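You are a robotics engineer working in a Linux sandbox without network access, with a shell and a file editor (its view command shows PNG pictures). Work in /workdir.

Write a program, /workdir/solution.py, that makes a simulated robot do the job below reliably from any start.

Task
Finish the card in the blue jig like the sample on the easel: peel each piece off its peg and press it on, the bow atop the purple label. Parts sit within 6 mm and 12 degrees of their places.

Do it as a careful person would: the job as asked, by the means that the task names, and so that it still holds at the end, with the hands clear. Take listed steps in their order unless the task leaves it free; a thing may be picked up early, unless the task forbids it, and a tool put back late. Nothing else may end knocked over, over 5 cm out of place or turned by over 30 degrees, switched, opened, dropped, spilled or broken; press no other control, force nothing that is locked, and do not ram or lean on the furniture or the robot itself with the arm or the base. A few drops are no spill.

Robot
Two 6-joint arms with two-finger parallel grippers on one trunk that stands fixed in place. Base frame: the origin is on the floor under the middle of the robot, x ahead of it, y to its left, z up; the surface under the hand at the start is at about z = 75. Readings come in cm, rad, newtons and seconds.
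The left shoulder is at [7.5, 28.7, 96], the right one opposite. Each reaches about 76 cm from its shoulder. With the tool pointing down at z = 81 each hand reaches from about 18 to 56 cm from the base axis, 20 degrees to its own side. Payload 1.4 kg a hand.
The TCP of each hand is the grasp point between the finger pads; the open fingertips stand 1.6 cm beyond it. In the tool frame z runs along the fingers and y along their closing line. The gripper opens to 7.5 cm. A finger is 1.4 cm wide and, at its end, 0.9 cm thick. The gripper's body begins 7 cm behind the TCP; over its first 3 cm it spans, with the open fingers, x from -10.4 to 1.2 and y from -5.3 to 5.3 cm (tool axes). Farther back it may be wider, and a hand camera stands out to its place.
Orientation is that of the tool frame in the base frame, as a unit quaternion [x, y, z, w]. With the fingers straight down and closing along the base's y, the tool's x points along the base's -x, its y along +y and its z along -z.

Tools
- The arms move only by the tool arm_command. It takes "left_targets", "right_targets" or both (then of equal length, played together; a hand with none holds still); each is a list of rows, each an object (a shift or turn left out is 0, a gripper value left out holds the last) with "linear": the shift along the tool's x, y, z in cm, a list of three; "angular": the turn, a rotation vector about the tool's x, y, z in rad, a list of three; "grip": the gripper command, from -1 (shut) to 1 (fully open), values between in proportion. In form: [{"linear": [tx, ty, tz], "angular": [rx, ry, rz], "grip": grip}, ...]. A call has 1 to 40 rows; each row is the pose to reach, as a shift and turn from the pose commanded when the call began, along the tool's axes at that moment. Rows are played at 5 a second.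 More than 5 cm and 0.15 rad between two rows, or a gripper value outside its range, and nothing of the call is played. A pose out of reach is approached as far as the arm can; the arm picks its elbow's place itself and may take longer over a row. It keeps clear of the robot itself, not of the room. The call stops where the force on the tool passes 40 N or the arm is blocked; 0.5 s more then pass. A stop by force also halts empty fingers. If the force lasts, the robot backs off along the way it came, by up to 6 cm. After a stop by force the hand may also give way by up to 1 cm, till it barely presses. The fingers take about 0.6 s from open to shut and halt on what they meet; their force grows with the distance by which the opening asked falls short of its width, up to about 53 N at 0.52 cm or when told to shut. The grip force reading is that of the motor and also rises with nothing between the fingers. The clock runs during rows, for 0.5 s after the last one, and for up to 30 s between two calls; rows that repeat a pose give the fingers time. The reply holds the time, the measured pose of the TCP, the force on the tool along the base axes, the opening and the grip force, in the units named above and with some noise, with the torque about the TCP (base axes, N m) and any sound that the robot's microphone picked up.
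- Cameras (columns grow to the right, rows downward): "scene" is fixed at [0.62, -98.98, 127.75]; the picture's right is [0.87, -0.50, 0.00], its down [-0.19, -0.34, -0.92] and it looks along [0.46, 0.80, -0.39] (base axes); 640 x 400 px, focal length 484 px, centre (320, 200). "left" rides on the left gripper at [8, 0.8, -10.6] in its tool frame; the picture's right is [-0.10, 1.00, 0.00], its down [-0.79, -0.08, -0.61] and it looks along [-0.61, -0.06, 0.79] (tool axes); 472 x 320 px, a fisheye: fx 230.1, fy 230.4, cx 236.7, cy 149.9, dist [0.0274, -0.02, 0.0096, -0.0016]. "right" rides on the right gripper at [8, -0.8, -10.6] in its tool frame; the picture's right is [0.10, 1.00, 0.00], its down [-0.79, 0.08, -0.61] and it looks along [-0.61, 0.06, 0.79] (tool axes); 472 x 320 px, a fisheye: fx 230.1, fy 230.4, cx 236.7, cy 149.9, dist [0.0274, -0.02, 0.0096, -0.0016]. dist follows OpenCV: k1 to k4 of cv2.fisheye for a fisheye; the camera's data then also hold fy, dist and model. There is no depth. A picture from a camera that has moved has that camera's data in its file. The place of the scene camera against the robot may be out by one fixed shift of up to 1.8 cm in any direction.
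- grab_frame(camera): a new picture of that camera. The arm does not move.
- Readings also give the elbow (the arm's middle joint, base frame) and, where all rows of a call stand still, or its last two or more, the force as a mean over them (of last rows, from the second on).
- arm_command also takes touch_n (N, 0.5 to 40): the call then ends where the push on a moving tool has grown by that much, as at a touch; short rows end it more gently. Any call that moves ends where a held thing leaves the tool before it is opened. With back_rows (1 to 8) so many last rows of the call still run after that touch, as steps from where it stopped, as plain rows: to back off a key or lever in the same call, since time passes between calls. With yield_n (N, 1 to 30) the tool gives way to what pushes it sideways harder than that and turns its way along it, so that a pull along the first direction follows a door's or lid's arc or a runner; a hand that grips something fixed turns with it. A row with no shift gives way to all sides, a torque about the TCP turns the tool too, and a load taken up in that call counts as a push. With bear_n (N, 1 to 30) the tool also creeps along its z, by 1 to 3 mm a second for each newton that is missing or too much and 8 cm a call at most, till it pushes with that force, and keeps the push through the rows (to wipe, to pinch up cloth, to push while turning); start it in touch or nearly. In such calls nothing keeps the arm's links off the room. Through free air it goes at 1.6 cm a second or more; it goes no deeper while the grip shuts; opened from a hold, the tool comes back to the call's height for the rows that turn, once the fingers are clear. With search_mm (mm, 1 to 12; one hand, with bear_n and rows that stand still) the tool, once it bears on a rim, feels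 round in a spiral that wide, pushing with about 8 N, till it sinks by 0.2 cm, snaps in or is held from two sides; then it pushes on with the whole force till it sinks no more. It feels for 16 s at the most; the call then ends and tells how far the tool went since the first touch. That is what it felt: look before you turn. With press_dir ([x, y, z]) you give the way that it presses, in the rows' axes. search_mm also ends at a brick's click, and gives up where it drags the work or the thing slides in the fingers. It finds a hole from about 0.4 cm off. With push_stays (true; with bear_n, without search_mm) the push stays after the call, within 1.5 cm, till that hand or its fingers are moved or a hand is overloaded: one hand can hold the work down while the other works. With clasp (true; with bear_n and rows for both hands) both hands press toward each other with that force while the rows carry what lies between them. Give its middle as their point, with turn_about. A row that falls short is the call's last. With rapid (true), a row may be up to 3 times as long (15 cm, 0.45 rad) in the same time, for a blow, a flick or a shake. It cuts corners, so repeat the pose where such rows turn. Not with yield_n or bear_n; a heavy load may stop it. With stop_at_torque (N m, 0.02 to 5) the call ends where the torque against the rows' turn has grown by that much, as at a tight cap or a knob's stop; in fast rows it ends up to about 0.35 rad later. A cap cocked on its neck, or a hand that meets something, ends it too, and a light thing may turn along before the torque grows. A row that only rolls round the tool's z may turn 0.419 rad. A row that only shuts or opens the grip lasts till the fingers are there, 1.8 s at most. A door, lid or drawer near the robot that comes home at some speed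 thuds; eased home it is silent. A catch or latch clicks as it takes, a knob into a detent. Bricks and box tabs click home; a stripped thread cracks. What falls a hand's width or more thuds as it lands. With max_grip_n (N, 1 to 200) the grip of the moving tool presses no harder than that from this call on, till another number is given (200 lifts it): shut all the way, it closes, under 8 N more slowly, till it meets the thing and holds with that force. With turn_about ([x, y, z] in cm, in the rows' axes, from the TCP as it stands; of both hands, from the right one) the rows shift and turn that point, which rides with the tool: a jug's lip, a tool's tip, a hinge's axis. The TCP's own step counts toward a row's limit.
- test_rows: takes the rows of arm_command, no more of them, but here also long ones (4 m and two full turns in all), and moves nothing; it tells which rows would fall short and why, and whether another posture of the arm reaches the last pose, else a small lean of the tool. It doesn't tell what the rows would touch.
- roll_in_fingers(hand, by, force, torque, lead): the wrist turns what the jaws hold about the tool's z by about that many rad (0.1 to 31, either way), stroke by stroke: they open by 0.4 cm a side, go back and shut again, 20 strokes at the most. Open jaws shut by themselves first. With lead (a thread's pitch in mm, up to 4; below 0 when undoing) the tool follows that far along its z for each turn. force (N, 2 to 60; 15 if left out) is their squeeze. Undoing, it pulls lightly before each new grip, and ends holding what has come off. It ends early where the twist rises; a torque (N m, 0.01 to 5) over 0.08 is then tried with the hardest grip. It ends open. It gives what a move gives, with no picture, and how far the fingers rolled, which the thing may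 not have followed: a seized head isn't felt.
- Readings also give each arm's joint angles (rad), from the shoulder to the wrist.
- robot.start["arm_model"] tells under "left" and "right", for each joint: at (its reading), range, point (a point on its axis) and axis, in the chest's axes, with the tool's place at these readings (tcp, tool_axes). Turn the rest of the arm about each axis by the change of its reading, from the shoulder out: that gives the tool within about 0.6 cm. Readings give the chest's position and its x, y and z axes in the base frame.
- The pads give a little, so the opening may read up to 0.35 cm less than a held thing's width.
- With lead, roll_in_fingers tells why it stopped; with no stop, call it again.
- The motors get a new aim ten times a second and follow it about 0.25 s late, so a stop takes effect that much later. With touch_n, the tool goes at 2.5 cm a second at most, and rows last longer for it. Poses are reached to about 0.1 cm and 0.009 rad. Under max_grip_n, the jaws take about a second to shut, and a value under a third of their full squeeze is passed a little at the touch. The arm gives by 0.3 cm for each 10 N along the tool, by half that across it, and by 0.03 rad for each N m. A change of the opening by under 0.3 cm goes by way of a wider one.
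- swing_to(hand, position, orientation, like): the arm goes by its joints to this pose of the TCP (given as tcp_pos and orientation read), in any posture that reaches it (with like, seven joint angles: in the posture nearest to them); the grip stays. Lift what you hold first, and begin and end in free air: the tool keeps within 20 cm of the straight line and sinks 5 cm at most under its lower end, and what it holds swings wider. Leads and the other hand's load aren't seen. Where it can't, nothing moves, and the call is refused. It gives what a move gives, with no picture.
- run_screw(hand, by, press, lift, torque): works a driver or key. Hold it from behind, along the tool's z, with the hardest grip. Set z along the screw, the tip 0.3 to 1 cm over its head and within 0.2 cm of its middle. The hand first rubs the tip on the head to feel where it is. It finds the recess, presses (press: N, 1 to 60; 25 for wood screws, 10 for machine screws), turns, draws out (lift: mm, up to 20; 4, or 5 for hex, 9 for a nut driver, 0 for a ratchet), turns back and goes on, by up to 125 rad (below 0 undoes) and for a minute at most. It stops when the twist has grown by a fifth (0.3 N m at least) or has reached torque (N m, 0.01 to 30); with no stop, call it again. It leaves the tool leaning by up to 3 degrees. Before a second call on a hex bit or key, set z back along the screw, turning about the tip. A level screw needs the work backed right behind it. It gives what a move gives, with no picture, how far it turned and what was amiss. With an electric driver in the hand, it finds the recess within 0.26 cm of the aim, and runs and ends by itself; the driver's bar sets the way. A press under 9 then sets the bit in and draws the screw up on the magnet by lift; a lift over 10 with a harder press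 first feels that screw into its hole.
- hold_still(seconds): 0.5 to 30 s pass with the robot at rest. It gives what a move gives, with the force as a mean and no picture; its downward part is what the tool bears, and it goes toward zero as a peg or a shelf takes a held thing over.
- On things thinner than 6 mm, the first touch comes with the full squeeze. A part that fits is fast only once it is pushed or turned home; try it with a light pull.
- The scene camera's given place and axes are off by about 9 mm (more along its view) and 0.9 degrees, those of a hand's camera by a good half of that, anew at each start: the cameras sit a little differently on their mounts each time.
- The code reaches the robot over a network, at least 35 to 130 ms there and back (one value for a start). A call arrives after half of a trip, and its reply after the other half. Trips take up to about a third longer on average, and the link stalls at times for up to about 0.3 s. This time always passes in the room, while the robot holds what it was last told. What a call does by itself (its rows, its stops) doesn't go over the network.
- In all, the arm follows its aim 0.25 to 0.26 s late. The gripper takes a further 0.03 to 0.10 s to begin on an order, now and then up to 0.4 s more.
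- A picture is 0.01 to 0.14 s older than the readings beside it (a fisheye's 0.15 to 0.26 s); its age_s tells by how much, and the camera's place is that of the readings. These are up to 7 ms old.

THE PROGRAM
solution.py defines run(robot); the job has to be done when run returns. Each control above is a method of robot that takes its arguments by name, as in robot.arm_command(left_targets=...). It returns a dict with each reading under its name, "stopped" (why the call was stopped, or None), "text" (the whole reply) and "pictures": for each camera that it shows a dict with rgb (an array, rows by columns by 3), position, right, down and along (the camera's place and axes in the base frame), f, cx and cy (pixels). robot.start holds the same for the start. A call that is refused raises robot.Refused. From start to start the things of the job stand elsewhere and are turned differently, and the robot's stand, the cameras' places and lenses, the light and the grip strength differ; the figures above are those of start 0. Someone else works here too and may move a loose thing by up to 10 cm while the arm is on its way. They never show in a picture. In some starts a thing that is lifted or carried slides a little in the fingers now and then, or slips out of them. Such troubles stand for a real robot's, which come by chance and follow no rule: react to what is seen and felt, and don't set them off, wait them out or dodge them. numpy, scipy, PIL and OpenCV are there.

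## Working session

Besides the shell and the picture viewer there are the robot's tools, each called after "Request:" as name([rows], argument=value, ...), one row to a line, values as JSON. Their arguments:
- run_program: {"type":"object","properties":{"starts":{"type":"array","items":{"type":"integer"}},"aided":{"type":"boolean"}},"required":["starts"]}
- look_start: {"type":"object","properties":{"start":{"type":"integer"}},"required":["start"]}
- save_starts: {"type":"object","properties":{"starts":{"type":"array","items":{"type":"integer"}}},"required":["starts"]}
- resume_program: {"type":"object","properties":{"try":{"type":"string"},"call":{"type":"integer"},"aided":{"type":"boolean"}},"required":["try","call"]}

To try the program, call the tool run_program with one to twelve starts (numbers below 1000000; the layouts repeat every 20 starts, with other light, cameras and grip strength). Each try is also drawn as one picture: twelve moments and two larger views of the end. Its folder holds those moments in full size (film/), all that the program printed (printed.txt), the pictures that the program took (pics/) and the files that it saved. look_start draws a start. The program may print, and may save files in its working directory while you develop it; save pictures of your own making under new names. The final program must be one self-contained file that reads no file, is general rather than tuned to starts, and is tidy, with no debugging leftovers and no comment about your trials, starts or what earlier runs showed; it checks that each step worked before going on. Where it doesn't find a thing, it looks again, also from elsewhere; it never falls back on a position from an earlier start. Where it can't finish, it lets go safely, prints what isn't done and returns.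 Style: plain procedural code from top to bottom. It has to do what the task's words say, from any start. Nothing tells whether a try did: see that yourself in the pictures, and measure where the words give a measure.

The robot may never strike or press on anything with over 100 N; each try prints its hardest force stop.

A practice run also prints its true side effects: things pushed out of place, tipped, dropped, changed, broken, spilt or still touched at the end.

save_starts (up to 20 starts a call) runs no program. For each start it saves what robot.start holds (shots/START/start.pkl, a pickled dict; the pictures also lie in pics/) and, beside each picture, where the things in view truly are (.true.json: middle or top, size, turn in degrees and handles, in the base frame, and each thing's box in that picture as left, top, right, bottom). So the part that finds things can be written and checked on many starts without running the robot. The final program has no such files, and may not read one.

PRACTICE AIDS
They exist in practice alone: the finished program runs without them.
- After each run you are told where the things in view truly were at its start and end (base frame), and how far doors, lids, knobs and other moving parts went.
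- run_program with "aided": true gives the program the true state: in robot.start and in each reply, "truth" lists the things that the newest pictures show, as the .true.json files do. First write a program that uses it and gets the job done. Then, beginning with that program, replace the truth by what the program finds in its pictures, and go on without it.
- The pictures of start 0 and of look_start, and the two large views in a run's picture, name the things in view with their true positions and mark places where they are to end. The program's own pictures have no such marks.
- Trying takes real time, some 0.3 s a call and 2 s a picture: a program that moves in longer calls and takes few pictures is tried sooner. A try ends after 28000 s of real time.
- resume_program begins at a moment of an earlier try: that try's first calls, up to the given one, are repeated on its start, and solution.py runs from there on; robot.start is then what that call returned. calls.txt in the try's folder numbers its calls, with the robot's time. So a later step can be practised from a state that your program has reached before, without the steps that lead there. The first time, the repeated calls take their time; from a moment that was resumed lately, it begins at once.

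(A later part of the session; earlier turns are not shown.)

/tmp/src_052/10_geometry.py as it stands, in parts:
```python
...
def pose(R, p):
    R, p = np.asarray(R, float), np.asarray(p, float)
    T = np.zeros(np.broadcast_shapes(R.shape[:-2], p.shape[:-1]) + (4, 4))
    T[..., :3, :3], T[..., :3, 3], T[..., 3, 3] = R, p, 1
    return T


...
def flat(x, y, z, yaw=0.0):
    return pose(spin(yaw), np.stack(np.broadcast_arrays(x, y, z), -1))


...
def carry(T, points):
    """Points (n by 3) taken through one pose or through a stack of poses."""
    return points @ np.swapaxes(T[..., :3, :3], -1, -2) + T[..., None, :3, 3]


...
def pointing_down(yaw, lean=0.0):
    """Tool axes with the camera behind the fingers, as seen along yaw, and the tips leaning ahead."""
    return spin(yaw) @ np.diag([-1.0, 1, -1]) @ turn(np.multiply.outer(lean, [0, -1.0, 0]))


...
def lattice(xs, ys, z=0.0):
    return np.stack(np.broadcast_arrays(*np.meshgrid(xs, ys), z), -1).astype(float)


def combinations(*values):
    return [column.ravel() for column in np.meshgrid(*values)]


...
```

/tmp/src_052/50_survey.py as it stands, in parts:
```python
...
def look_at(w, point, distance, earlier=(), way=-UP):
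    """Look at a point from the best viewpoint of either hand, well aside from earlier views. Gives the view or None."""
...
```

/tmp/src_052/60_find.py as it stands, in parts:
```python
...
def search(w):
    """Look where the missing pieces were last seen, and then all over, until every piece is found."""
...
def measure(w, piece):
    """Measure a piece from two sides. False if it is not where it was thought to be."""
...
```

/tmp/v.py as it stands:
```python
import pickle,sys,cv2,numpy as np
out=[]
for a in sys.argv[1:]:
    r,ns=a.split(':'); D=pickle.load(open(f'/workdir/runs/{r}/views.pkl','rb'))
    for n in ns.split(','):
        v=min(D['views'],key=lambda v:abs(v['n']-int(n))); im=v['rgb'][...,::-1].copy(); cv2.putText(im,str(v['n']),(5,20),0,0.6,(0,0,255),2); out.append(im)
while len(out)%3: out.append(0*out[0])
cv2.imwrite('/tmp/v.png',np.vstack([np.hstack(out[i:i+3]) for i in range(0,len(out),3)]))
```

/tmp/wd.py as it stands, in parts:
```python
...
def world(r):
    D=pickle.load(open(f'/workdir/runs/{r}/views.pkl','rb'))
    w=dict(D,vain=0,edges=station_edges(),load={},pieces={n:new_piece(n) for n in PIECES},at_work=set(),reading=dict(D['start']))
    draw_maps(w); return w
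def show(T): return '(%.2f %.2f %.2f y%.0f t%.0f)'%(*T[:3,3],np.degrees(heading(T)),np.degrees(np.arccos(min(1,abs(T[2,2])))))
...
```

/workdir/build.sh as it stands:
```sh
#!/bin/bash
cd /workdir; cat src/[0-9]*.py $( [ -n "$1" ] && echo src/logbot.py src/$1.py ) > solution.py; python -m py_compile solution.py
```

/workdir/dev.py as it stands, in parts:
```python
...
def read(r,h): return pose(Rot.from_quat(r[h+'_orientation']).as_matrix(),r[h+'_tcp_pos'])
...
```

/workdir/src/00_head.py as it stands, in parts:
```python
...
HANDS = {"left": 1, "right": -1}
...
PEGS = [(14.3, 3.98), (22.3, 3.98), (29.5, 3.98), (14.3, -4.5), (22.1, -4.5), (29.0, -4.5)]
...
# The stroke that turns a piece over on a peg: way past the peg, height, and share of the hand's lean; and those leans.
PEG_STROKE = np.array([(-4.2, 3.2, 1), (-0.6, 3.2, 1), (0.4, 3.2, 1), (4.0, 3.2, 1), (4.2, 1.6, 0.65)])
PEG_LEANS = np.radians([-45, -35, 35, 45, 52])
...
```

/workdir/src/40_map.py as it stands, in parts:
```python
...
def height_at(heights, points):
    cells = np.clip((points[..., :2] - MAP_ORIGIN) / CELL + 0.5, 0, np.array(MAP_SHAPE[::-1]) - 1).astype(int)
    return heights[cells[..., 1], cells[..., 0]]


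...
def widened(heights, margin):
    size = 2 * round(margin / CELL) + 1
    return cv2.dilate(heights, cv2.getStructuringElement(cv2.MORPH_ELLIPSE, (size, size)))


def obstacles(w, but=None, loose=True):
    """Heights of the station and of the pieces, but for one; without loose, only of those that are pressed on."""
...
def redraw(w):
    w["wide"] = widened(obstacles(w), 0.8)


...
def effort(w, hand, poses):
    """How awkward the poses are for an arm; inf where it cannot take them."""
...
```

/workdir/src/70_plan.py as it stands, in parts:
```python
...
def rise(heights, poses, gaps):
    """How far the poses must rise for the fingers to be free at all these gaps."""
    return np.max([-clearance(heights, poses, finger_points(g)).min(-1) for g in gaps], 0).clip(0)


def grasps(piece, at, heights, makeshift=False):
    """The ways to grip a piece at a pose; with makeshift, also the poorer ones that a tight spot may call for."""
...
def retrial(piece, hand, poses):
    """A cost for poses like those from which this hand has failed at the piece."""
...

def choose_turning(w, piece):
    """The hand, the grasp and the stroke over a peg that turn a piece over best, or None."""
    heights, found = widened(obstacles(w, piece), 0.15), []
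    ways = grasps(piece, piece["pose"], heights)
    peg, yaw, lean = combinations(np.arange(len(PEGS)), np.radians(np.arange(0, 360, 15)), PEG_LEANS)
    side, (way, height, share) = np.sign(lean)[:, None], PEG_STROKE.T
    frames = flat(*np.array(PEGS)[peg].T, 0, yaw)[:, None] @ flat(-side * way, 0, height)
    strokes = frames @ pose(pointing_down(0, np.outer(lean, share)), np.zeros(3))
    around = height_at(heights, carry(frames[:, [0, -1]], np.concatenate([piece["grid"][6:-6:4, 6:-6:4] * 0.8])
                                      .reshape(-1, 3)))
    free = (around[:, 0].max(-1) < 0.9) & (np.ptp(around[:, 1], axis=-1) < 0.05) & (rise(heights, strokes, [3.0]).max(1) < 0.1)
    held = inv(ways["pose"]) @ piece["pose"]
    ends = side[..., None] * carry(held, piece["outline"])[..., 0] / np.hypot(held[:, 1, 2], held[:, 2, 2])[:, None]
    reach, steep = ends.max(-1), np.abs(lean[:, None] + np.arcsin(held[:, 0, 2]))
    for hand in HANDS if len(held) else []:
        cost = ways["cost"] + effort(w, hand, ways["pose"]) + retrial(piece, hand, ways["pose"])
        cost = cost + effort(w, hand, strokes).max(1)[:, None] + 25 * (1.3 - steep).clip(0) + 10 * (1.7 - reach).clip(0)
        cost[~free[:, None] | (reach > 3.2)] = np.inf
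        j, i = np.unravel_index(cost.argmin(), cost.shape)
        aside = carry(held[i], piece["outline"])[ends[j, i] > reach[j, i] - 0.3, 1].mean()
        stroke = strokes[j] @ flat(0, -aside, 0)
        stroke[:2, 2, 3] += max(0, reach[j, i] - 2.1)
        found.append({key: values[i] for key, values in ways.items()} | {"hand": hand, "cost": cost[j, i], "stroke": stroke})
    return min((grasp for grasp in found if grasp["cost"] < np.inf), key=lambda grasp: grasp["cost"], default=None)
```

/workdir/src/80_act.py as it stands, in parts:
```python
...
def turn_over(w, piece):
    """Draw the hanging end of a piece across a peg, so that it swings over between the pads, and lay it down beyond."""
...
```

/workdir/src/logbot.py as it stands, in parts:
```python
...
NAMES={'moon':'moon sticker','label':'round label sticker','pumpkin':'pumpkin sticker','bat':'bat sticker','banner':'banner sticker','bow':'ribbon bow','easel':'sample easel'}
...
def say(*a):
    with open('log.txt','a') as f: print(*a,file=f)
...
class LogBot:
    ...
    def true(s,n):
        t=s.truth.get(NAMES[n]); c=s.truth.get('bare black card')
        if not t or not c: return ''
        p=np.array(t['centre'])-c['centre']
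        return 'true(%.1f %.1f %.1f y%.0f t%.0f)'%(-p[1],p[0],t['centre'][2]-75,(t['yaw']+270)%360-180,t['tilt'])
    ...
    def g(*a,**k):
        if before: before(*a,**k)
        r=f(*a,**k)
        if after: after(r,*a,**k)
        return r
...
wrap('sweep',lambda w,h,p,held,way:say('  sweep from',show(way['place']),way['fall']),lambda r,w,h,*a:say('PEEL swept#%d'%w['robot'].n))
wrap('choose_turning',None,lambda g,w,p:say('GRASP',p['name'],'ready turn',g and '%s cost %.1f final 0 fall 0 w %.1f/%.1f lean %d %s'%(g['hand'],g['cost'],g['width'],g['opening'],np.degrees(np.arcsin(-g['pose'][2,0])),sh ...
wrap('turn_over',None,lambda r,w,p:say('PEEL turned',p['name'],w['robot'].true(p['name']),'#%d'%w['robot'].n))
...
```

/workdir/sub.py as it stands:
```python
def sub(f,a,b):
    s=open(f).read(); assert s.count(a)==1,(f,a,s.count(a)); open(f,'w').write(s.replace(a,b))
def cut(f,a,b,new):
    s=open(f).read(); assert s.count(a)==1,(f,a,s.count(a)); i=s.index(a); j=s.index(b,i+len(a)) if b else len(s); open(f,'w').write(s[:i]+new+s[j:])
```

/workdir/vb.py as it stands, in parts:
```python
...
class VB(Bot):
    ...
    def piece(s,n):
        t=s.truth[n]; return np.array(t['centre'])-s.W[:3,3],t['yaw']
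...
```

```bash
cd /workdir; r=runs/055_start2; (sed -n '/PICK bow ok/,/PEEL result bow/p;/PICK banner ok/,/PEEL result banner/p;/PICK pumpkin ok/,/PEEL result pumpkin/p' $r/log.txt; sed -n '/PICK bow ok/,/PEEL result bow/p' runs/055_start4/log.txt) | cut -c1-120; python /tmp/v.py 055_start2:53,62,105,154,163,166,192,201,204
```

```text
PICK bow ok #49
    #50 l n22 [11.69  2.76  1.96] -> (13.44 6.00 5.28 y-106 t47) F [ 0 -2  1] gap 0.78 18.2  
    #51 l n5 [-0.62  0.03  1.83] -> (13.21 7.97 4.79 y-75 t52) F [-1  0  2] gap 0.78 17.5  
   look #53 l agree 197/124 (13.22 8.10 4.73 y-76 t51) rest [ 0.21  0.53  0.33  0.09  0.   -0.04]
    #54 l n3 [1.25 0.01 0.93] -> (13.14 8.05 3.32 y-75 t52) F [1 0 1] gap 0.78 18.0  
    #55 l n39 [ 5.88 -0.38 -5.64] -> (15.28 -0.03 1.88 y-75 t38) F [ 1 -1 -1] gap 0.78 17.6  
    #56 l n2 [ 0.13 -0.01  0.2 ] -> (15.25 -0.04 1.65 y-75 t34) F [-2  2  3] gap 0.78 17.4  
    #57 l n2 [] max_g=200 -> (15.26 -0.03 1.65 y-75 t34) F [-3  2  2] gap 1.56 0.1  
    #58 l n7 [-1.77  0.17 -2.64] -> (15.16 -0.00 4.59 y-75 t34) F [ 0  1 -2] gap 1.56 0.1  
    #59 l n2 [] max_g=200 -> (15.22 -0.00 4.62 y-75 t34) F [ 0  0 -1] gap 7.49 0.0  
PEEL turned bow true(14.8 0.7 1.0 y-86 t0) #59
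    #60 l n13 [-5.13 -0.56  1.58] -> (14.80 4.05 5.42 y-75 t10) F [-5  2  1] gap 7.49 0.2  
   look #62 l agree 367/169 (14.91 4.10 5.40 y-75 t9) rest [-0.13 -0.19 -0.14  0.04 -0.1  -0.02]
    #63 l n15 [ 4.67 -0.49 -0.16] -> (16.50 -0.24 6.87 y-150 t20) F [ 3 -2 -1] gap 7.49 0.1  
   look #65 l agree 265/128 (16.31 -0.26 6.89 y-150 t20) rest [ 0.15  0.15  0.22 -0.01  0.16  0.02]
PEEL result bow true(14.8 0.7 1.0 y-86 t0) #65
PICK banner ok #150
    #151 r n31 [-9.58 23.89 -6.19] -> (10.40 2.77 4.94 y15 t52) F [-2 -3  2] gap 1.55 9.5  
   look #153 r agree 289/206 (10.73 2.68 4.89 y15 t51) rest [-0.82 -0.38 -0.11 -0.03 -0.19  0.02]
    #154 r n4 [ 1.05 -0.02  1.3 ] -> (10.22 2.44 3.28 y15 t52) F [-4 -4  2] gap 1.55 9.0  
    #155 r n2 [ 0.08 -0.13 -0.11] -> (10.22 2.66 3.25 y15 t52) F [-2 -2  1] gap 1.55 9.8  
    #156 r n39 [ 5.56 -0.25 -6.17] -> (18.45 4.70 2.57 y15 t43) F [-4 -3  1] gap 1.55 9.7  
    #157 r n4 [ 0.39 -0.05  0.58] -> (18.10 4.64 2.28 y15 t35) F [-4 -3  7] gap 1.54 9.6  
    #158 r n2 [] max_g=200 -> (18.22 4.59 2.19 y15 t35) F [2 1 1] gap 2.34 0.0  
    #159 r n7 [-1.9   0.02 -2.57] -> (18.44 4.77 4.64 y15 t34) F [ 0  1 -1] gap 2.34 0.1  
    #160 r n2 [] max_g=200 -> (18.42 4.80 4.96 y15 t34) F [ 0  0 -2] gap 7.44 0.1  
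PEEL turned banner true(17.6 4.7 2.9 y-163 t120) #160
    #161 r n19 [-2.81  3.59  0.62] -> (17.40 1.23 5.97 y75 t10) F [-2 -3  1] gap 7.44 0.0  
   look #163 r agree 418/188 (17.47 1.34 6.02 y75 t11) rest [ 0.07 -0.65 -0.06  0.08 -0.05  0.03]
    #164 r n17 [ 3.65 -1.04 -0.52] -> (17.23 4.68 7.24 y-14 t20) F [3 3 0] gap 7.44 0.1  
   look #166 r agree 393/193 (17.29 4.53 7.19 y-14 t19) rest [-0.68 -0.21  0.14 -0.12 -0.05 -0.05]
PEEL result banner true(17.6 4.7 2.9 y-163 t120) #166
PICK pumpkin ok #188
    #189 r n17 [-7.72 -3.97 -3.62] -> (27.66 8.17 4.93 y-90 t52) F [ 0 -1  1] gap 5.77 9.4  
   look #191 r agree 132/82 (27.86 8.29 5.08 y-90 t52) rest [-0.23  0.36  0.05  0.09 -0.18  0.11]
    #192 r n4 [ 1.54 -0.08  1.04] -> (27.94 8.28 3.17 y-90 t52) F [ 0 -1  1] gap 5.77 8.9  
    #193 r n2 [ 0.03  0.14 -0.11] -> (27.70 8.18 3.31 y-90 t52) F [-1 -3  1] gap 5.77 8.9  
    #194 r n39 [ 5.63 -0.31 -5.97] -> (27.87 -0.07 2.45 y-90 t43) F [-3 -3  2] gap 5.75 7.8  
    #195 r n4 [ 0.37 -0.02  0.58] -> (27.87 -0.15 1.65 y-90 t34) F [-4 -4  2] gap 5.75 8.5  
    #196 r n2 [] max_g=200 -> (27.92 -0.30 1.58 y-90 t34) F [0 1 0] gap 6.54 0.1  
    #197 r n7 [-1.82  0.2  -2.62] -> (27.80 -0.27 4.58 y-90 t34) F [ 1  0 -1] gap 6.54 0.0  
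    #198 r n2 [] max_g=200 -> (27.80 -0.27 4.58 y-90 t34) F [ 0  0 -2] gap 7.5 0.0  
PEEL turned pumpkin true(27.2 -2.1 0.8 y106 t0) #198
    #199 r n12 [-4.62  0.38  0.71] -> (27.62 2.93 6.77 y-91 t0) F [-5 -3  0] gap 7.5 0.1  
   look #201 r agree 327/147 (27.48 2.81 6.90 y-90 t0) rest [-0.17 -0.05  0.14 -0.12  0.13  0.13]
    #202 r n23 [ 4.28  0.31 -0.23] -> (26.60 -1.36 6.82 y30 t10) F [1 1 0] gap 7.5 0.1  
   look #204 r agree 455/206 (26.69 -1.32 6.88 y30 t10) rest [-0.14 -0.44 -0.09  0.03 -0.08  0.05]
PEEL result pumpkin true(27.2 -2.1 0.8 y106 t0) #204
PICK bow ok #49
    #50 r n22 [-11.76   8.04  -3.52] -> (10.23 -5.33 4.78 y15 t52) F [0 0 2] gap 0.85 7.8  
   look #52 r agree 369/222 (10.58 -5.51 4.78 y15 t51) rest [-0.4  -0.16  0.03 -0.04 -0.09 -0.01]
    #53 r n4 [ 1.08 -0.09  1.22] -> (10.21 -5.54 3.23 y15 t52) F [0 0 2] gap 0.85 7.9  
    #54 r n39 [ 5.52 -0.01 -5.95] -> (18.28 -3.33 2.11 y15 t40) F [-1  0  1] gap 0.78 4.3  
    #55 r n3 [0.26 0.   0.41] -> (17.99 -3.29 1.89 y16 t35) F [-1 -2  5] gap 0.78 4.1  
    #56 r n2 [] max_g=200 -> (18.01 -3.34 1.87 y16 t35) F [0 0 1] gap 1.57 0.1  
    #57 r n7 [-1.94 -0.04 -2.55] -> (18.27 -3.25 4.66 y15 t34) F [ 1  0 -2] gap 1.57 0.0  
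    #58 r n2 [] max_g=200 -> (18.32 -3.31 4.64 y15 t34) F [ 0  0 -2] gap 7.47 0.0  
PEEL turned bow true(16.4 -3.5 1.0 y-160 t0) #58
    #59 r n11 [-4.56  0.53  3.75] -> (13.59 -4.96 4.56 y15 t10) F [ 0 -1  1] gap 7.47 0.0  
   look #61 r agree 285/138 (13.53 -4.88 4.30 y15 t10) rest [-0.26 -0.04  0.11  0.06  0.01 -0.19]
    #62 r n14 [ 4.16 -2.29 -1.43] -> (16.26 -1.50 6.15 y-60 t20) F [ 2  4 -1] gap 7.47 0.0  
   look #64 r agree 425/220 (16.41 -1.57 6.21 y-60 t19) rest [-0.42  0.07  0.19 -0.05 -0.09  0.05]
PEEL result bow true(16.4 -3.5 1.0 y-160 t0) #64
```

View /tmp/v.png

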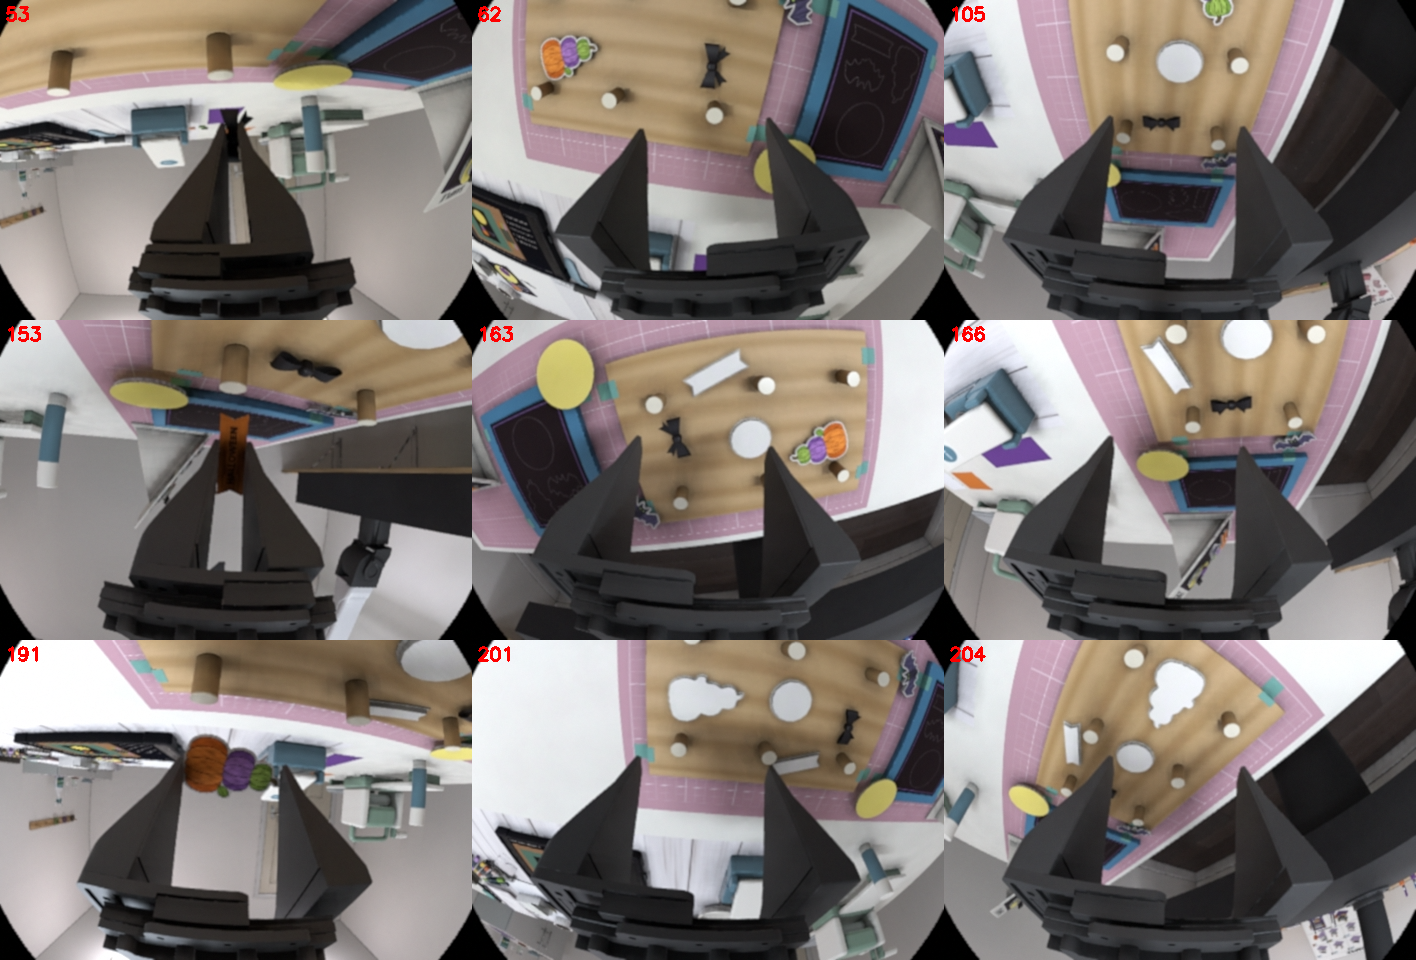

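```bash
cd /workdir; cat > /tmp/p.py <<'E'
from sub import *
sub('src/00_head.py','''PEG_STROKE = np.array([(-4.2, 3.2, 1), (-0.6, 3.2, 1), (0.4, 3.2, 1), (4.0, 3.2, 1), (4.2, 1.6, 0.65)])''',
'''PEG_STROKE = np.array([(-4.0, 3.05, 1), (-0.6, 3.05, 1), (0.4, 3.05, 1), (3.6, 3.05, 1), (4.2, 1.9, 0.85)])''')
cut('src/70_plan.py','def choose_turning(w, piece):',None,'''def peg_strokes(heights):
    """The strokes over a peg that have room before it and a level place beyond, and the hand's lean in each."""
    peg, yaw, lean = combinations(np.arange(len(PEGS)), np.radians(np.arange(0, 360, 15)), PEG_LEANS)
    way, height, share = PEG_STROKE.T
    frames = flat(*np.array(PEGS)[peg].T, 0, yaw)[:, None] @ flat(-np.outer(np.sign(lean), way), 0, height)
    strokes = frames @ pose(pointing_down(0, np.outer(lean, share)), np.zeros(3))
    area = lattice(*2 * [np.linspace(-2.2, 2.2, 9)]).reshape(-1, 3)
    before, beyond = (height_at(heights, carry(frames[:, end], area)) for end in (0, -1))
    free = (before.max(1) < 1.1) & (np.ptp(beyond, axis=1) < 0.05) & (rise(heights, strokes, [3.0]).max(1) < 0.1)
    return strokes[free], lean[free]


def choose_turning(w, piece):
    """The hand, the grasp and the stroke that turn a piece over best, or None.

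    The piece is to hang steeply and far enough to meet the peg; fingers that cannot straddle the peg pass over it."""
    heights, found = widened(obstacles(w, piece), 0.15), []
    ways, (strokes, lean) = grasps(piece, piece["pose"], heights, MAKESHIFT), peg_strokes(heights)
    held = inv(ways["pose"]) @ piece["pose"]
    rim, slant = carry(held, piece["outline"]), np.arcsin(held[:, 0, 2])
    ends = np.sign(lean)[:, None, None] * (rim[..., 0] + 0.45 * np.clip(slant / 0.35, -1, 1)[:, None]) / np.cos(slant)[:, None]
    reach = ends.max(-1)
    aside = np.average(rim[..., 1] + 0 * ends, -1, ends > reach[..., None] - 0.3)
    straddle = ways["width"] / 2 - np.abs(aside) > 1.1
    awkward = 25 * (1.3 - np.abs(lean[:, None] + slant)).clip(0) + 10 * (2.4 - 0.9 * straddle - reach).clip(0)
    for hand in HANDS if awkward.size else []:
        cost = ways["cost"] + effort(w, hand, ways["pose"]) + retrial(piece, hand, ways["pose"])
        cost = np.where(reach < 3.3, cost + effort(w, hand, strokes).max(1)[:, None] + awkward, np.inf)
        j, i = np.unravel_index(cost.argmin(), cost.shape)
        stroke = strokes[j] @ flat(0, -aside[j, i], 0)
        stroke[:-1, 2, 3] -= 0.5 * straddle[j, i]
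        stroke[:2, 2, 3] = np.maximum(stroke[:2, 2, 3], reach[j, i] + 0.6)
        found.append({key: values[i] for key, values in ways.items()} | {"hand": hand, "cost": cost[j, i], "stroke": stroke})
    return min((grasp for grasp in found if grasp["cost"] < np.inf), key=lambda grasp: grasp["cost"], default=None)
''')
E
PYTHONPATH=. python /tmp/p.py
cat > src/deep.py <<'E'

def finish_card(w):
    global MAKESHIFT
    search(w)
    for name,MAKESHIFT in (("bow",False),("bow",True),("bow",False),("bow",True),("moon",False),("bat",False)):
        p=w['pieces'][name]
        if p['pose'] is None: continue
        T=p['pose']
        if not measure(w,p): p['pose']=T
        turn_over(w,p)
        if p['pose'] is None:
            views=[]
            for _ in range(2): views+=filter(None,[look_at(w,np.array([*p['last'],1.0]),17.5,views)])
            say('PEEL result',name,w['robot'].true(name),'#%d'%w['robot'].n)
            t=w['robot'].truth[NAMES[name]]; c=w['robot'].truth['bare black card']; d=np.array(t['centre'])-c['centre']
            p['pose']=flat(-d[1],d[0],t['centre'][2]-75+(0.2 if name!='bow' else -0.1),np.radians(t['yaw']+90+180*(t['tilt']>90))); redraw(w)
E
cat > /tmp/p.py <<'E'
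exec(open('/tmp/wd.py').read())
import time
w=world('054_start106')
for MAKESHIFT in (False,True):
  for n,T in dict(bat=flat(19.6,-3.4,1.0,1.3),moon=flat(12.4,13.6,0.4),label=flat(31,11.9,0.4),bow=flat(21.9,-0.6,0.88,0.4),banner=flat(11.9,4.2,1.0,-1.4),pumpkin=flat(35,-3.6,0.4,1.3)).items():
    p=w['pieces'][n]; p['pose']=T; redraw(w); t=time.time(); g=choose_turning(w,p)
    print(n,g and (g['hand'],'%.1f %.1f %.0f'%(g['cost'],g['width'],np.degrees(np.arcsin(-g['pose'][2,0]))),show(g['pose']),[show(T) for T in g['stroke'][[0,2]]]),round(time.time()-t)); p['pose']=None
E
python /tmp/p.py; ./build.sh deep
```

```text
bat ('right', '8.3 4.6 -20', '(20.12 -3.50 0.88 y-2 t20)', ['(18.30 3.69 2.55 y-0 t52)', '(22.70 3.69 2.55 y-0 t52)']) 1
moon ('right', '5.1 5.9 -20', '(12.70 13.90 0.28 y45 t20)', ['(18.30 3.98 3.65 y-0 t52)', '(22.70 3.98 2.55 y-0 t52)']) 1
label ('right', '4.9 3.6 -20', '(30.89 11.49 0.28 y-105 t20)', ['(18.30 4.05 2.55 y-0 t52)', '(22.70 4.05 2.55 y-0 t52)']) 1
bow ('right', '7.7 3.5 -10', '(21.83 -0.54 0.77 y-74 t10)', ['(18.30 3.80 2.55 y-0 t52)', '(22.70 3.80 2.55 y-0 t52)']) 1
banner ('right', '10.8 5.0 -20', '(12.32 4.27 0.88 y10 t20)', ['(18.30 3.98 2.55 y-0 t52)', '(22.70 3.98 2.55 y-0 t52)']) 1
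pumpkin ('right', '6.7 3.8 -20', '(36.76 -4.09 0.28 y-16 t20)', ['(18.30 3.98 2.55 y-0 t52)', '(22.70 3.98 2.55 y-0 t52)']) 1
bat ('right', '5.8 4.6 -24', '(20.01 -3.49 0.93 y-1 t24)', ['(18.30 3.24 2.55 y-0 t52)', '(22.70 3.24 2.55 y-0 t52)']) 7
moon ('right', '5.0 5.9 -24', '(12.69 13.89 0.33 y45 t24)', ['(18.30 3.98 3.66 y-0 t52)', '(22.70 3.98 2.55 y-0 t52)']) 21
label ('right', '4.8 3.6 -24', '(30.71 11.61 0.33 y-135 t24)', ['(18.30 3.98 2.55 y-0 t52)', '(22.70 3.98 2.55 y-0 t52)']) 14
bow ('right', '7.0 3.5 -12', '(21.84 -0.58 0.79 y-74 t12)', ['(18.30 3.80 2.55 y-0 t52)', '(22.70 3.80 2.55 y-0 t52)']) 8
banner ('right', '7.5 5.0 -24', '(11.52 4.13 0.93 y10 t24)', ['(18.30 3.98 2.55 y-0 t52)', '(22.70 3.98 2.55 y-0 t52)']) 4
pumpkin ('right', '6.7 3.8 -20', '(36.76 -4.09 0.28 y-16 t20)', ['(18.30 3.98 2.55 y-0 t52)', '(22.70 3.98 2.55 y-0 t52)']) 6
```

Request:
run_program(starts=[2,6], aided=true)

```text
start 2: the program ran to its end; ended at 490 s after 237 calls; force stops 0; side effects: none; picture: runs/056_start2/film.png
truly, at the start (base frame, cm): moon sticker middle [44.8, 19.1, 76.0], turned -88.0 degrees; round label sticker middle [27.9, -3.0, 75.7], turned -57.0 degrees; pumpkin sticker middle [37.4, -1.1, 75.8], turned 16.0 degrees; bat sticker middle [30.5, 16.1, 75.7], turned -144.0 degrees; banner sticker middle [28.0, -9.6, 75.2], turned -170.0 degrees; ribbon bow middle [29.7, 10.5, 76.0], turned 22.0 degrees; bare black card middle [36.5, 26.0, 75.7], turned -90.0 degrees; glue stick cap middle [55.0, 24.5, 82.8], turned 90.0 degrees; sample easel middle [42.4, 41.5, 82.5], turned -91.0 degrees; glue stick middle [55.0, 24.5, 79.0], turned 90.0 degrees; punch lever middle [62.8, 6.5, 80.4], turned to -0.0 degrees (shut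 0.0, open 17.0); circle punch middle [63.0, 6.5, 77.3], turned 90.0 degrees; purple card strip middle [67.0, 15.5, 75.0], turned 93.0 degrees
truly, at the end (base frame, cm): moon sticker middle [36.4, 10.6, 75.8], turned -154.0 degrees; round label sticker middle [27.9, -3.0, 75.7], turned -57.0 degrees; pumpkin sticker middle [37.4, -1.1, 75.8], turned 16.0 degrees; bat sticker middle [33.6, -11.0, 75.2], turned 120.0 degrees; banner sticker middle [28.0, -9.6, 75.2], turned -170.0 degrees; ribbon bow middle [39.3, 5.2, 76.9], turned -69.0 degrees; sample easel middle [42.4, 41.5, 82.5], turned -91.0 degrees; bare black card middle [36.5, 26.0, 75.7], turned -90.0 degrees; glue stick cap middle [55.0, 24.5, 82.8], turned 90.0 degrees; glue stick middle [55.0, 24.5, 79.0], turned 90.0 degrees; tablet middle [66.5, -22.4, 75.8], turned 90.0 degrees; bare acrylic block middle [69.9, -42.1, 75.9], turned 130.0 degrees
truly, parts that move: punch lever turns from 0 (shut) to 17 (open) degrees: -0 at the start, -0 to -0 on the way, -0 at the end; press crank turns from 0 (shut) to 1440 (open) degrees: 0 at the start, 0 to 0 on the way, 0 at the end; steel roller turns from -10 (shut) to 1100 (open) degrees: 0 at the start, 0 to 0 on the way, 0 at the end; tablet power key slides from 0 (shut) to 2 (open) mm: -0 at the start, -0 to -0 on the way, -0 at the end
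Not done: bat, banner, pumpkin, moon, label, bow

start 6: the program ran to its end; ended at 429 s after 208 calls; force stops 0; side effects: none; picture: runs/056_start6/film.png
truly, at the start (base frame, cm): moon sticker middle [45.1, -6.4, 75.2], turned 82.0 degrees; round label sticker middle [43.4, -25.0, 75.2], turned 114.0 degrees; pumpkin sticker middle [27.9, -28.1, 75.6], turned -13.0 degrees; bat sticker middle [21.6, -1.7, 75.7], turned -152.0 degrees; banner sticker middle [35.7, -5.9, 75.8], turned -171.0 degrees; ribbon bow middle [30.8, -15.9, 76.0], turned -66.0 degrees; bare black card middle [31.5, 6.0, 75.7], turned -90.0 degrees; sample easel middle [28.6, 25.0, 82.5], turned -93.0 degrees; glue stick cap middle [50.0, 4.5, 82.8], turned 90.0 degrees; glue stick middle [50.0, 4.5, 79.0], turned 90.0 degrees; punch lever middle [57.8, -13.5, 80.4], turned to -0.0 degrees (shut 0.0, open 17.0); circle punch middle [58.0, -13.5, 77.3], turned 90.0 degrees; tablet middle [61.5, -42.4, 75.8], turned 90.0 degrees; purple card strip middle [62.0, -4.5, 75.0], turned 93.0 degrees; burnisher middle [68.0, -27.1, 75.2], turned 90.0 degrees
truly, at the end (base frame, cm): moon sticker middle [28.1, -11.7, 75.8], turned -19.0 degrees; round label sticker middle [43.4, -25.0, 75.2], turned 114.0 degrees; pumpkin sticker middle [27.9, -28.1, 75.6], turned -13.0 degrees; bat sticker middle [33.3, -19.9, 75.8], turned -61.0 degrees; banner sticker middle [35.7, -5.9, 75.8], turned -171.0 degrees; ribbon bow middle [35.9, -13.3, 76.0], turned 105.0 degrees; sample easel middle [28.6, 25.0, 82.5], turned -93.0 degrees; tablet power key middle [58.0, -28.7, 75.8], slid to -0.0 (shut 0.0, open 0.2); tablet middle [61.5, -42.4, 75.8], turned 90.0 degrees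; bare black card middle [31.5, 6.0, 75.7], turned -90.0 degrees; punch lever middle [57.8, -13.5, 80.4], turned to -0.0 degrees (shut 0.0, open 17.0); glue stick cap middle [50.0, 4.5, 82.8], turned 90.0 degrees; circle punch middle [58.0, -13.5, 77.3], turned 90.0 degrees; glue stick middle [50.0, 4.5, 79.0], turned 90.0 degrees; burnisher middle [68.0, -27.1, 75.2], turned 90.0 degrees
truly, parts that move: punch lever turns from 0 (shut) to 17 (open) degrees: -0 at the start, -0 to -0 on the way, -0 at the end; press crank turns from 0 (shut) to 1440 (open) degrees: 0 at the start, 0 to 0 on the way, 0 at the end; tablet power key slides from 0 (shut) to 2 (open) mm: -0 at the start, -0 to -0 on the way, -0 at the end
Not done: bat, banner, pumpkin, moon, label, bow
```

```bash
cd /workdir; for r in runs/056_*; do echo $r; grep -E "^(GRASP|PEEL|PICK.*FAIL|PUT|MEASURE|MOVED|  TRAVEL)|leant|stopped|heard" $r/log.txt | sed "s/\['(.*)', '(.*)', '(\(.*\))', '(.*)', '(.*)'\]/[\1]/; s/final 0 fall 0//" | cut -c1-150; done
```

```text
runs/056_start2
MEASURE bow try 0 True (15.49 -6.84 0.88 y110 t0) true(15.5 -6.8 1.0 y112 t0) miss 18.38 110 #35
GRASP bow ready turn left cost 11.9  w 1.0/2.3 lean -19 (15.02 -6.61 0.97 y117 t20) [21.89 3.98 3.05 y-165 t52] 52.00000000000001
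PEEL turned bow true(19.6 3.6 1.0 y-173 t0) #60
PEEL result bow true(19.6 3.6 1.0 y-173 t0) #66
MEASURE bow try 0 True (19.58 3.60 0.88 y-173 t0) true(19.6 3.6 1.0 y-173 t0) miss 19.05 173 #72
GRASP bow ready turn right cost 9.8  w 2.5/3.8 lean -19 (20.28 3.53 0.88 y47 t20) [22.16 3.60 2.55 y-105 t52] 52.00000000000001
PICK bow FAILED #90
PEEL turned bow true(19.5 3.7 1.0 y-133 t0) #90
MEASURE bow try 0 True (19.52 3.72 0.88 y-135 t0) true(19.5 3.7 1.0 y-133 t0) miss 18.98 135 #96
GRASP bow ready turn right cost 12.2  w 3.5/4.8 lean 19 (19.39 3.76 0.88 y-38 t20) [22.25 3.55 2.55 y60 t35] -34.99999999999999
PEEL turned bow true(21.6 2.8 1.0 y-44 t0) #117
PEEL result bow true(21.6 2.8 1.0 y-44 t0) #123
MEASURE bow try 0 True (21.63 2.78 1.10 y-43 t14) true(21.6 2.8 1.0 y-44 t0) miss 21.11 45 #132
GRASP bow ready turn right cost 1.8  w 3.4/4.7 lean -8 (21.75 2.91 1.04 y-133 t8) [22.19 3.60 2.55 y-105 t52] 52.00000000000001
    #147 r n13 [-2.91  1.66 -1.06] -> (21.84 3.36 4.26 y-129 t3) F [-7 -6  0] gap 2.98 0.1 stopped in row 4 (right hand): the held  ['stopped in row 4
  TRAVEL FAILED right (23.33 7.85 4.05 y-105 t52)
PEEL turned bow true(20.8 2.8 1.9 y21 t43) #150
PEEL result bow true(20.8 2.8 1.9 y21 t43) #156
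MEASURE moon try 0 True (6.84 8.28 1.16 y-0 t2) true(6.9 8.3 1.0 y2 t0) miss 8.40 2 #163
GRASP moon ready turn left cost 4.7  w 5.9/7.2 lean -19 (6.43 8.16 0.71 y-165 t20) [14.40 3.59 2.55 y-75 t52] 52.00000000000001
PEEL True
PEEL turned moon true(15.4 -0.1 0.8 y-64 t180) #194
PEEL result moon true(15.4 -0.1 0.8 y-64 t180) #200
MEASURE bat try 0 True (9.93 -5.98 0.76 y-54 t16) true(9.9 -6.0 0.7 y-54 t15) miss 8.89 55 #206
GRASP bat ready turn None None None
GRASP bat ready False left cost 8.7 .12 w 4.7/6.0 lean 0 (9.97 -6.06 0.46 y-151 t6)
PUT bat ok (37.09 -3.06 0.33 y-150 t0) #233
PEEL turned bat true(37.0 -2.9 0.2 y-150 t0) #235
runs/056_start6
MEASURE bow try 0 True (21.89 -0.63 0.88 y25 t0) true(21.9 -0.7 1.0 y24 t0) miss 21.81 25 #32
GRASP bow ready turn right cost 7.8  w 3.4/4.7 lean -19 (21.94 -0.74 0.97 y-65 t20) [22.70 3.97 2.55 y-0 t52] 52.00000000000001
PEEL turned bow true(27.1 4.6 1.0 y104 t180) #60
PEEL result bow true(27.1 4.6 1.0 y104 t180) #66
MEASURE bow try 0 True (27.08 4.63 0.88 y-76 t0) true(27.1 4.6 1.0 y104 t180) miss 26.55 76 #72
GRASP bow ready turn right cost 6.4  w 3.5/4.8 lean 27 (26.98 4.67 0.97 y7 t28) [29.10 4.16 2.55 y-0 t45] -45.00000000000001
PICK bow FAILED #78
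PEEL turned bow true(27.1 4.6 1.0 y104 t180) #78
MEASURE bow try 0 True (27.08 4.63 0.88 y-76 t0) true(27.1 4.6 1.0 y104 t180) miss 26.55 76 #84
GRASP bow ready turn right cost 7.0  w 3.5/4.8 lean -19 (26.95 4.67 0.88 y-173 t20) [22.70 3.80 2.55 y-0 t52] 52.00000000000001
    #105 r n37 [ 5.35 -0.12 -6.16] -> (22.36 3.73 2.62 y0 t53) F [-4  2  2] gap 2.38 0.0 stopped in row 20 (right hand): the held ['stopped in row 20 
PEEL turned bow true(19.3 4.6 1.0 y-170 t180) #108
PEEL result bow true(19.3 4.6 1.0 y-170 t180) #114
MEASURE bow try 0 True (19.27 4.55 0.88 y10 t0) true(19.3 4.6 1.0 y-170 t180) miss 18.75 10 #120
GRASP bow ready turn right cost 7.2  w 3.5/4.8 lean -19 (19.21 4.92 0.88 y-75 t20) [22.70 4.10 2.55 y-0 t52] 52.00000000000001
    #131 r n7 [ 0.8   0.05 -2.06] -> (19.31 5.06 1.63 y-75 t20) F [-4  0  2] gap 2.18 0.1 stopped in row 4 (right hand): the held  ['stopped in row 4 
PICK bow FAILED #135
PEEL turned bow true(19.3 4.4 1.0 y-165 t180) #135
MEASURE moon try 0 True (12.29 13.63 0.40 y-0 t0) true(12.4 13.6 0.2 y172 t0) miss 16.03 0 #141
GRASP moon ready turn right cost 5.6  w 5.9/7.2 lean -19 (12.59 13.93 0.28 y45 t20) [14.69 -4.40 2.55 y15 t52] 52.00000000000001
PEEL turned moon true(17.7 -3.4 0.8 y71 t180) #166
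PEEL result moon true(17.7 -3.4 0.8 y71 t180) #172
MEASURE bat try 0 True (7.72 -9.94 0.87 y-62 t11) true(7.7 -9.9 0.7 y-62 t12) miss 9.86 62 #178
GRASP bat ready turn right cost 5.3  w 2.8/4.1 lean -9 (7.82 -10.06 0.34 y-62 t10) [29.24 3.64 2.55 y-150 t45] 45.00000000000001
PEEL turned bat true(25.9 1.8 0.8 y29 t180) #201
PEEL result bat true(25.9 1.8 0.8 y29 t180) #207
```

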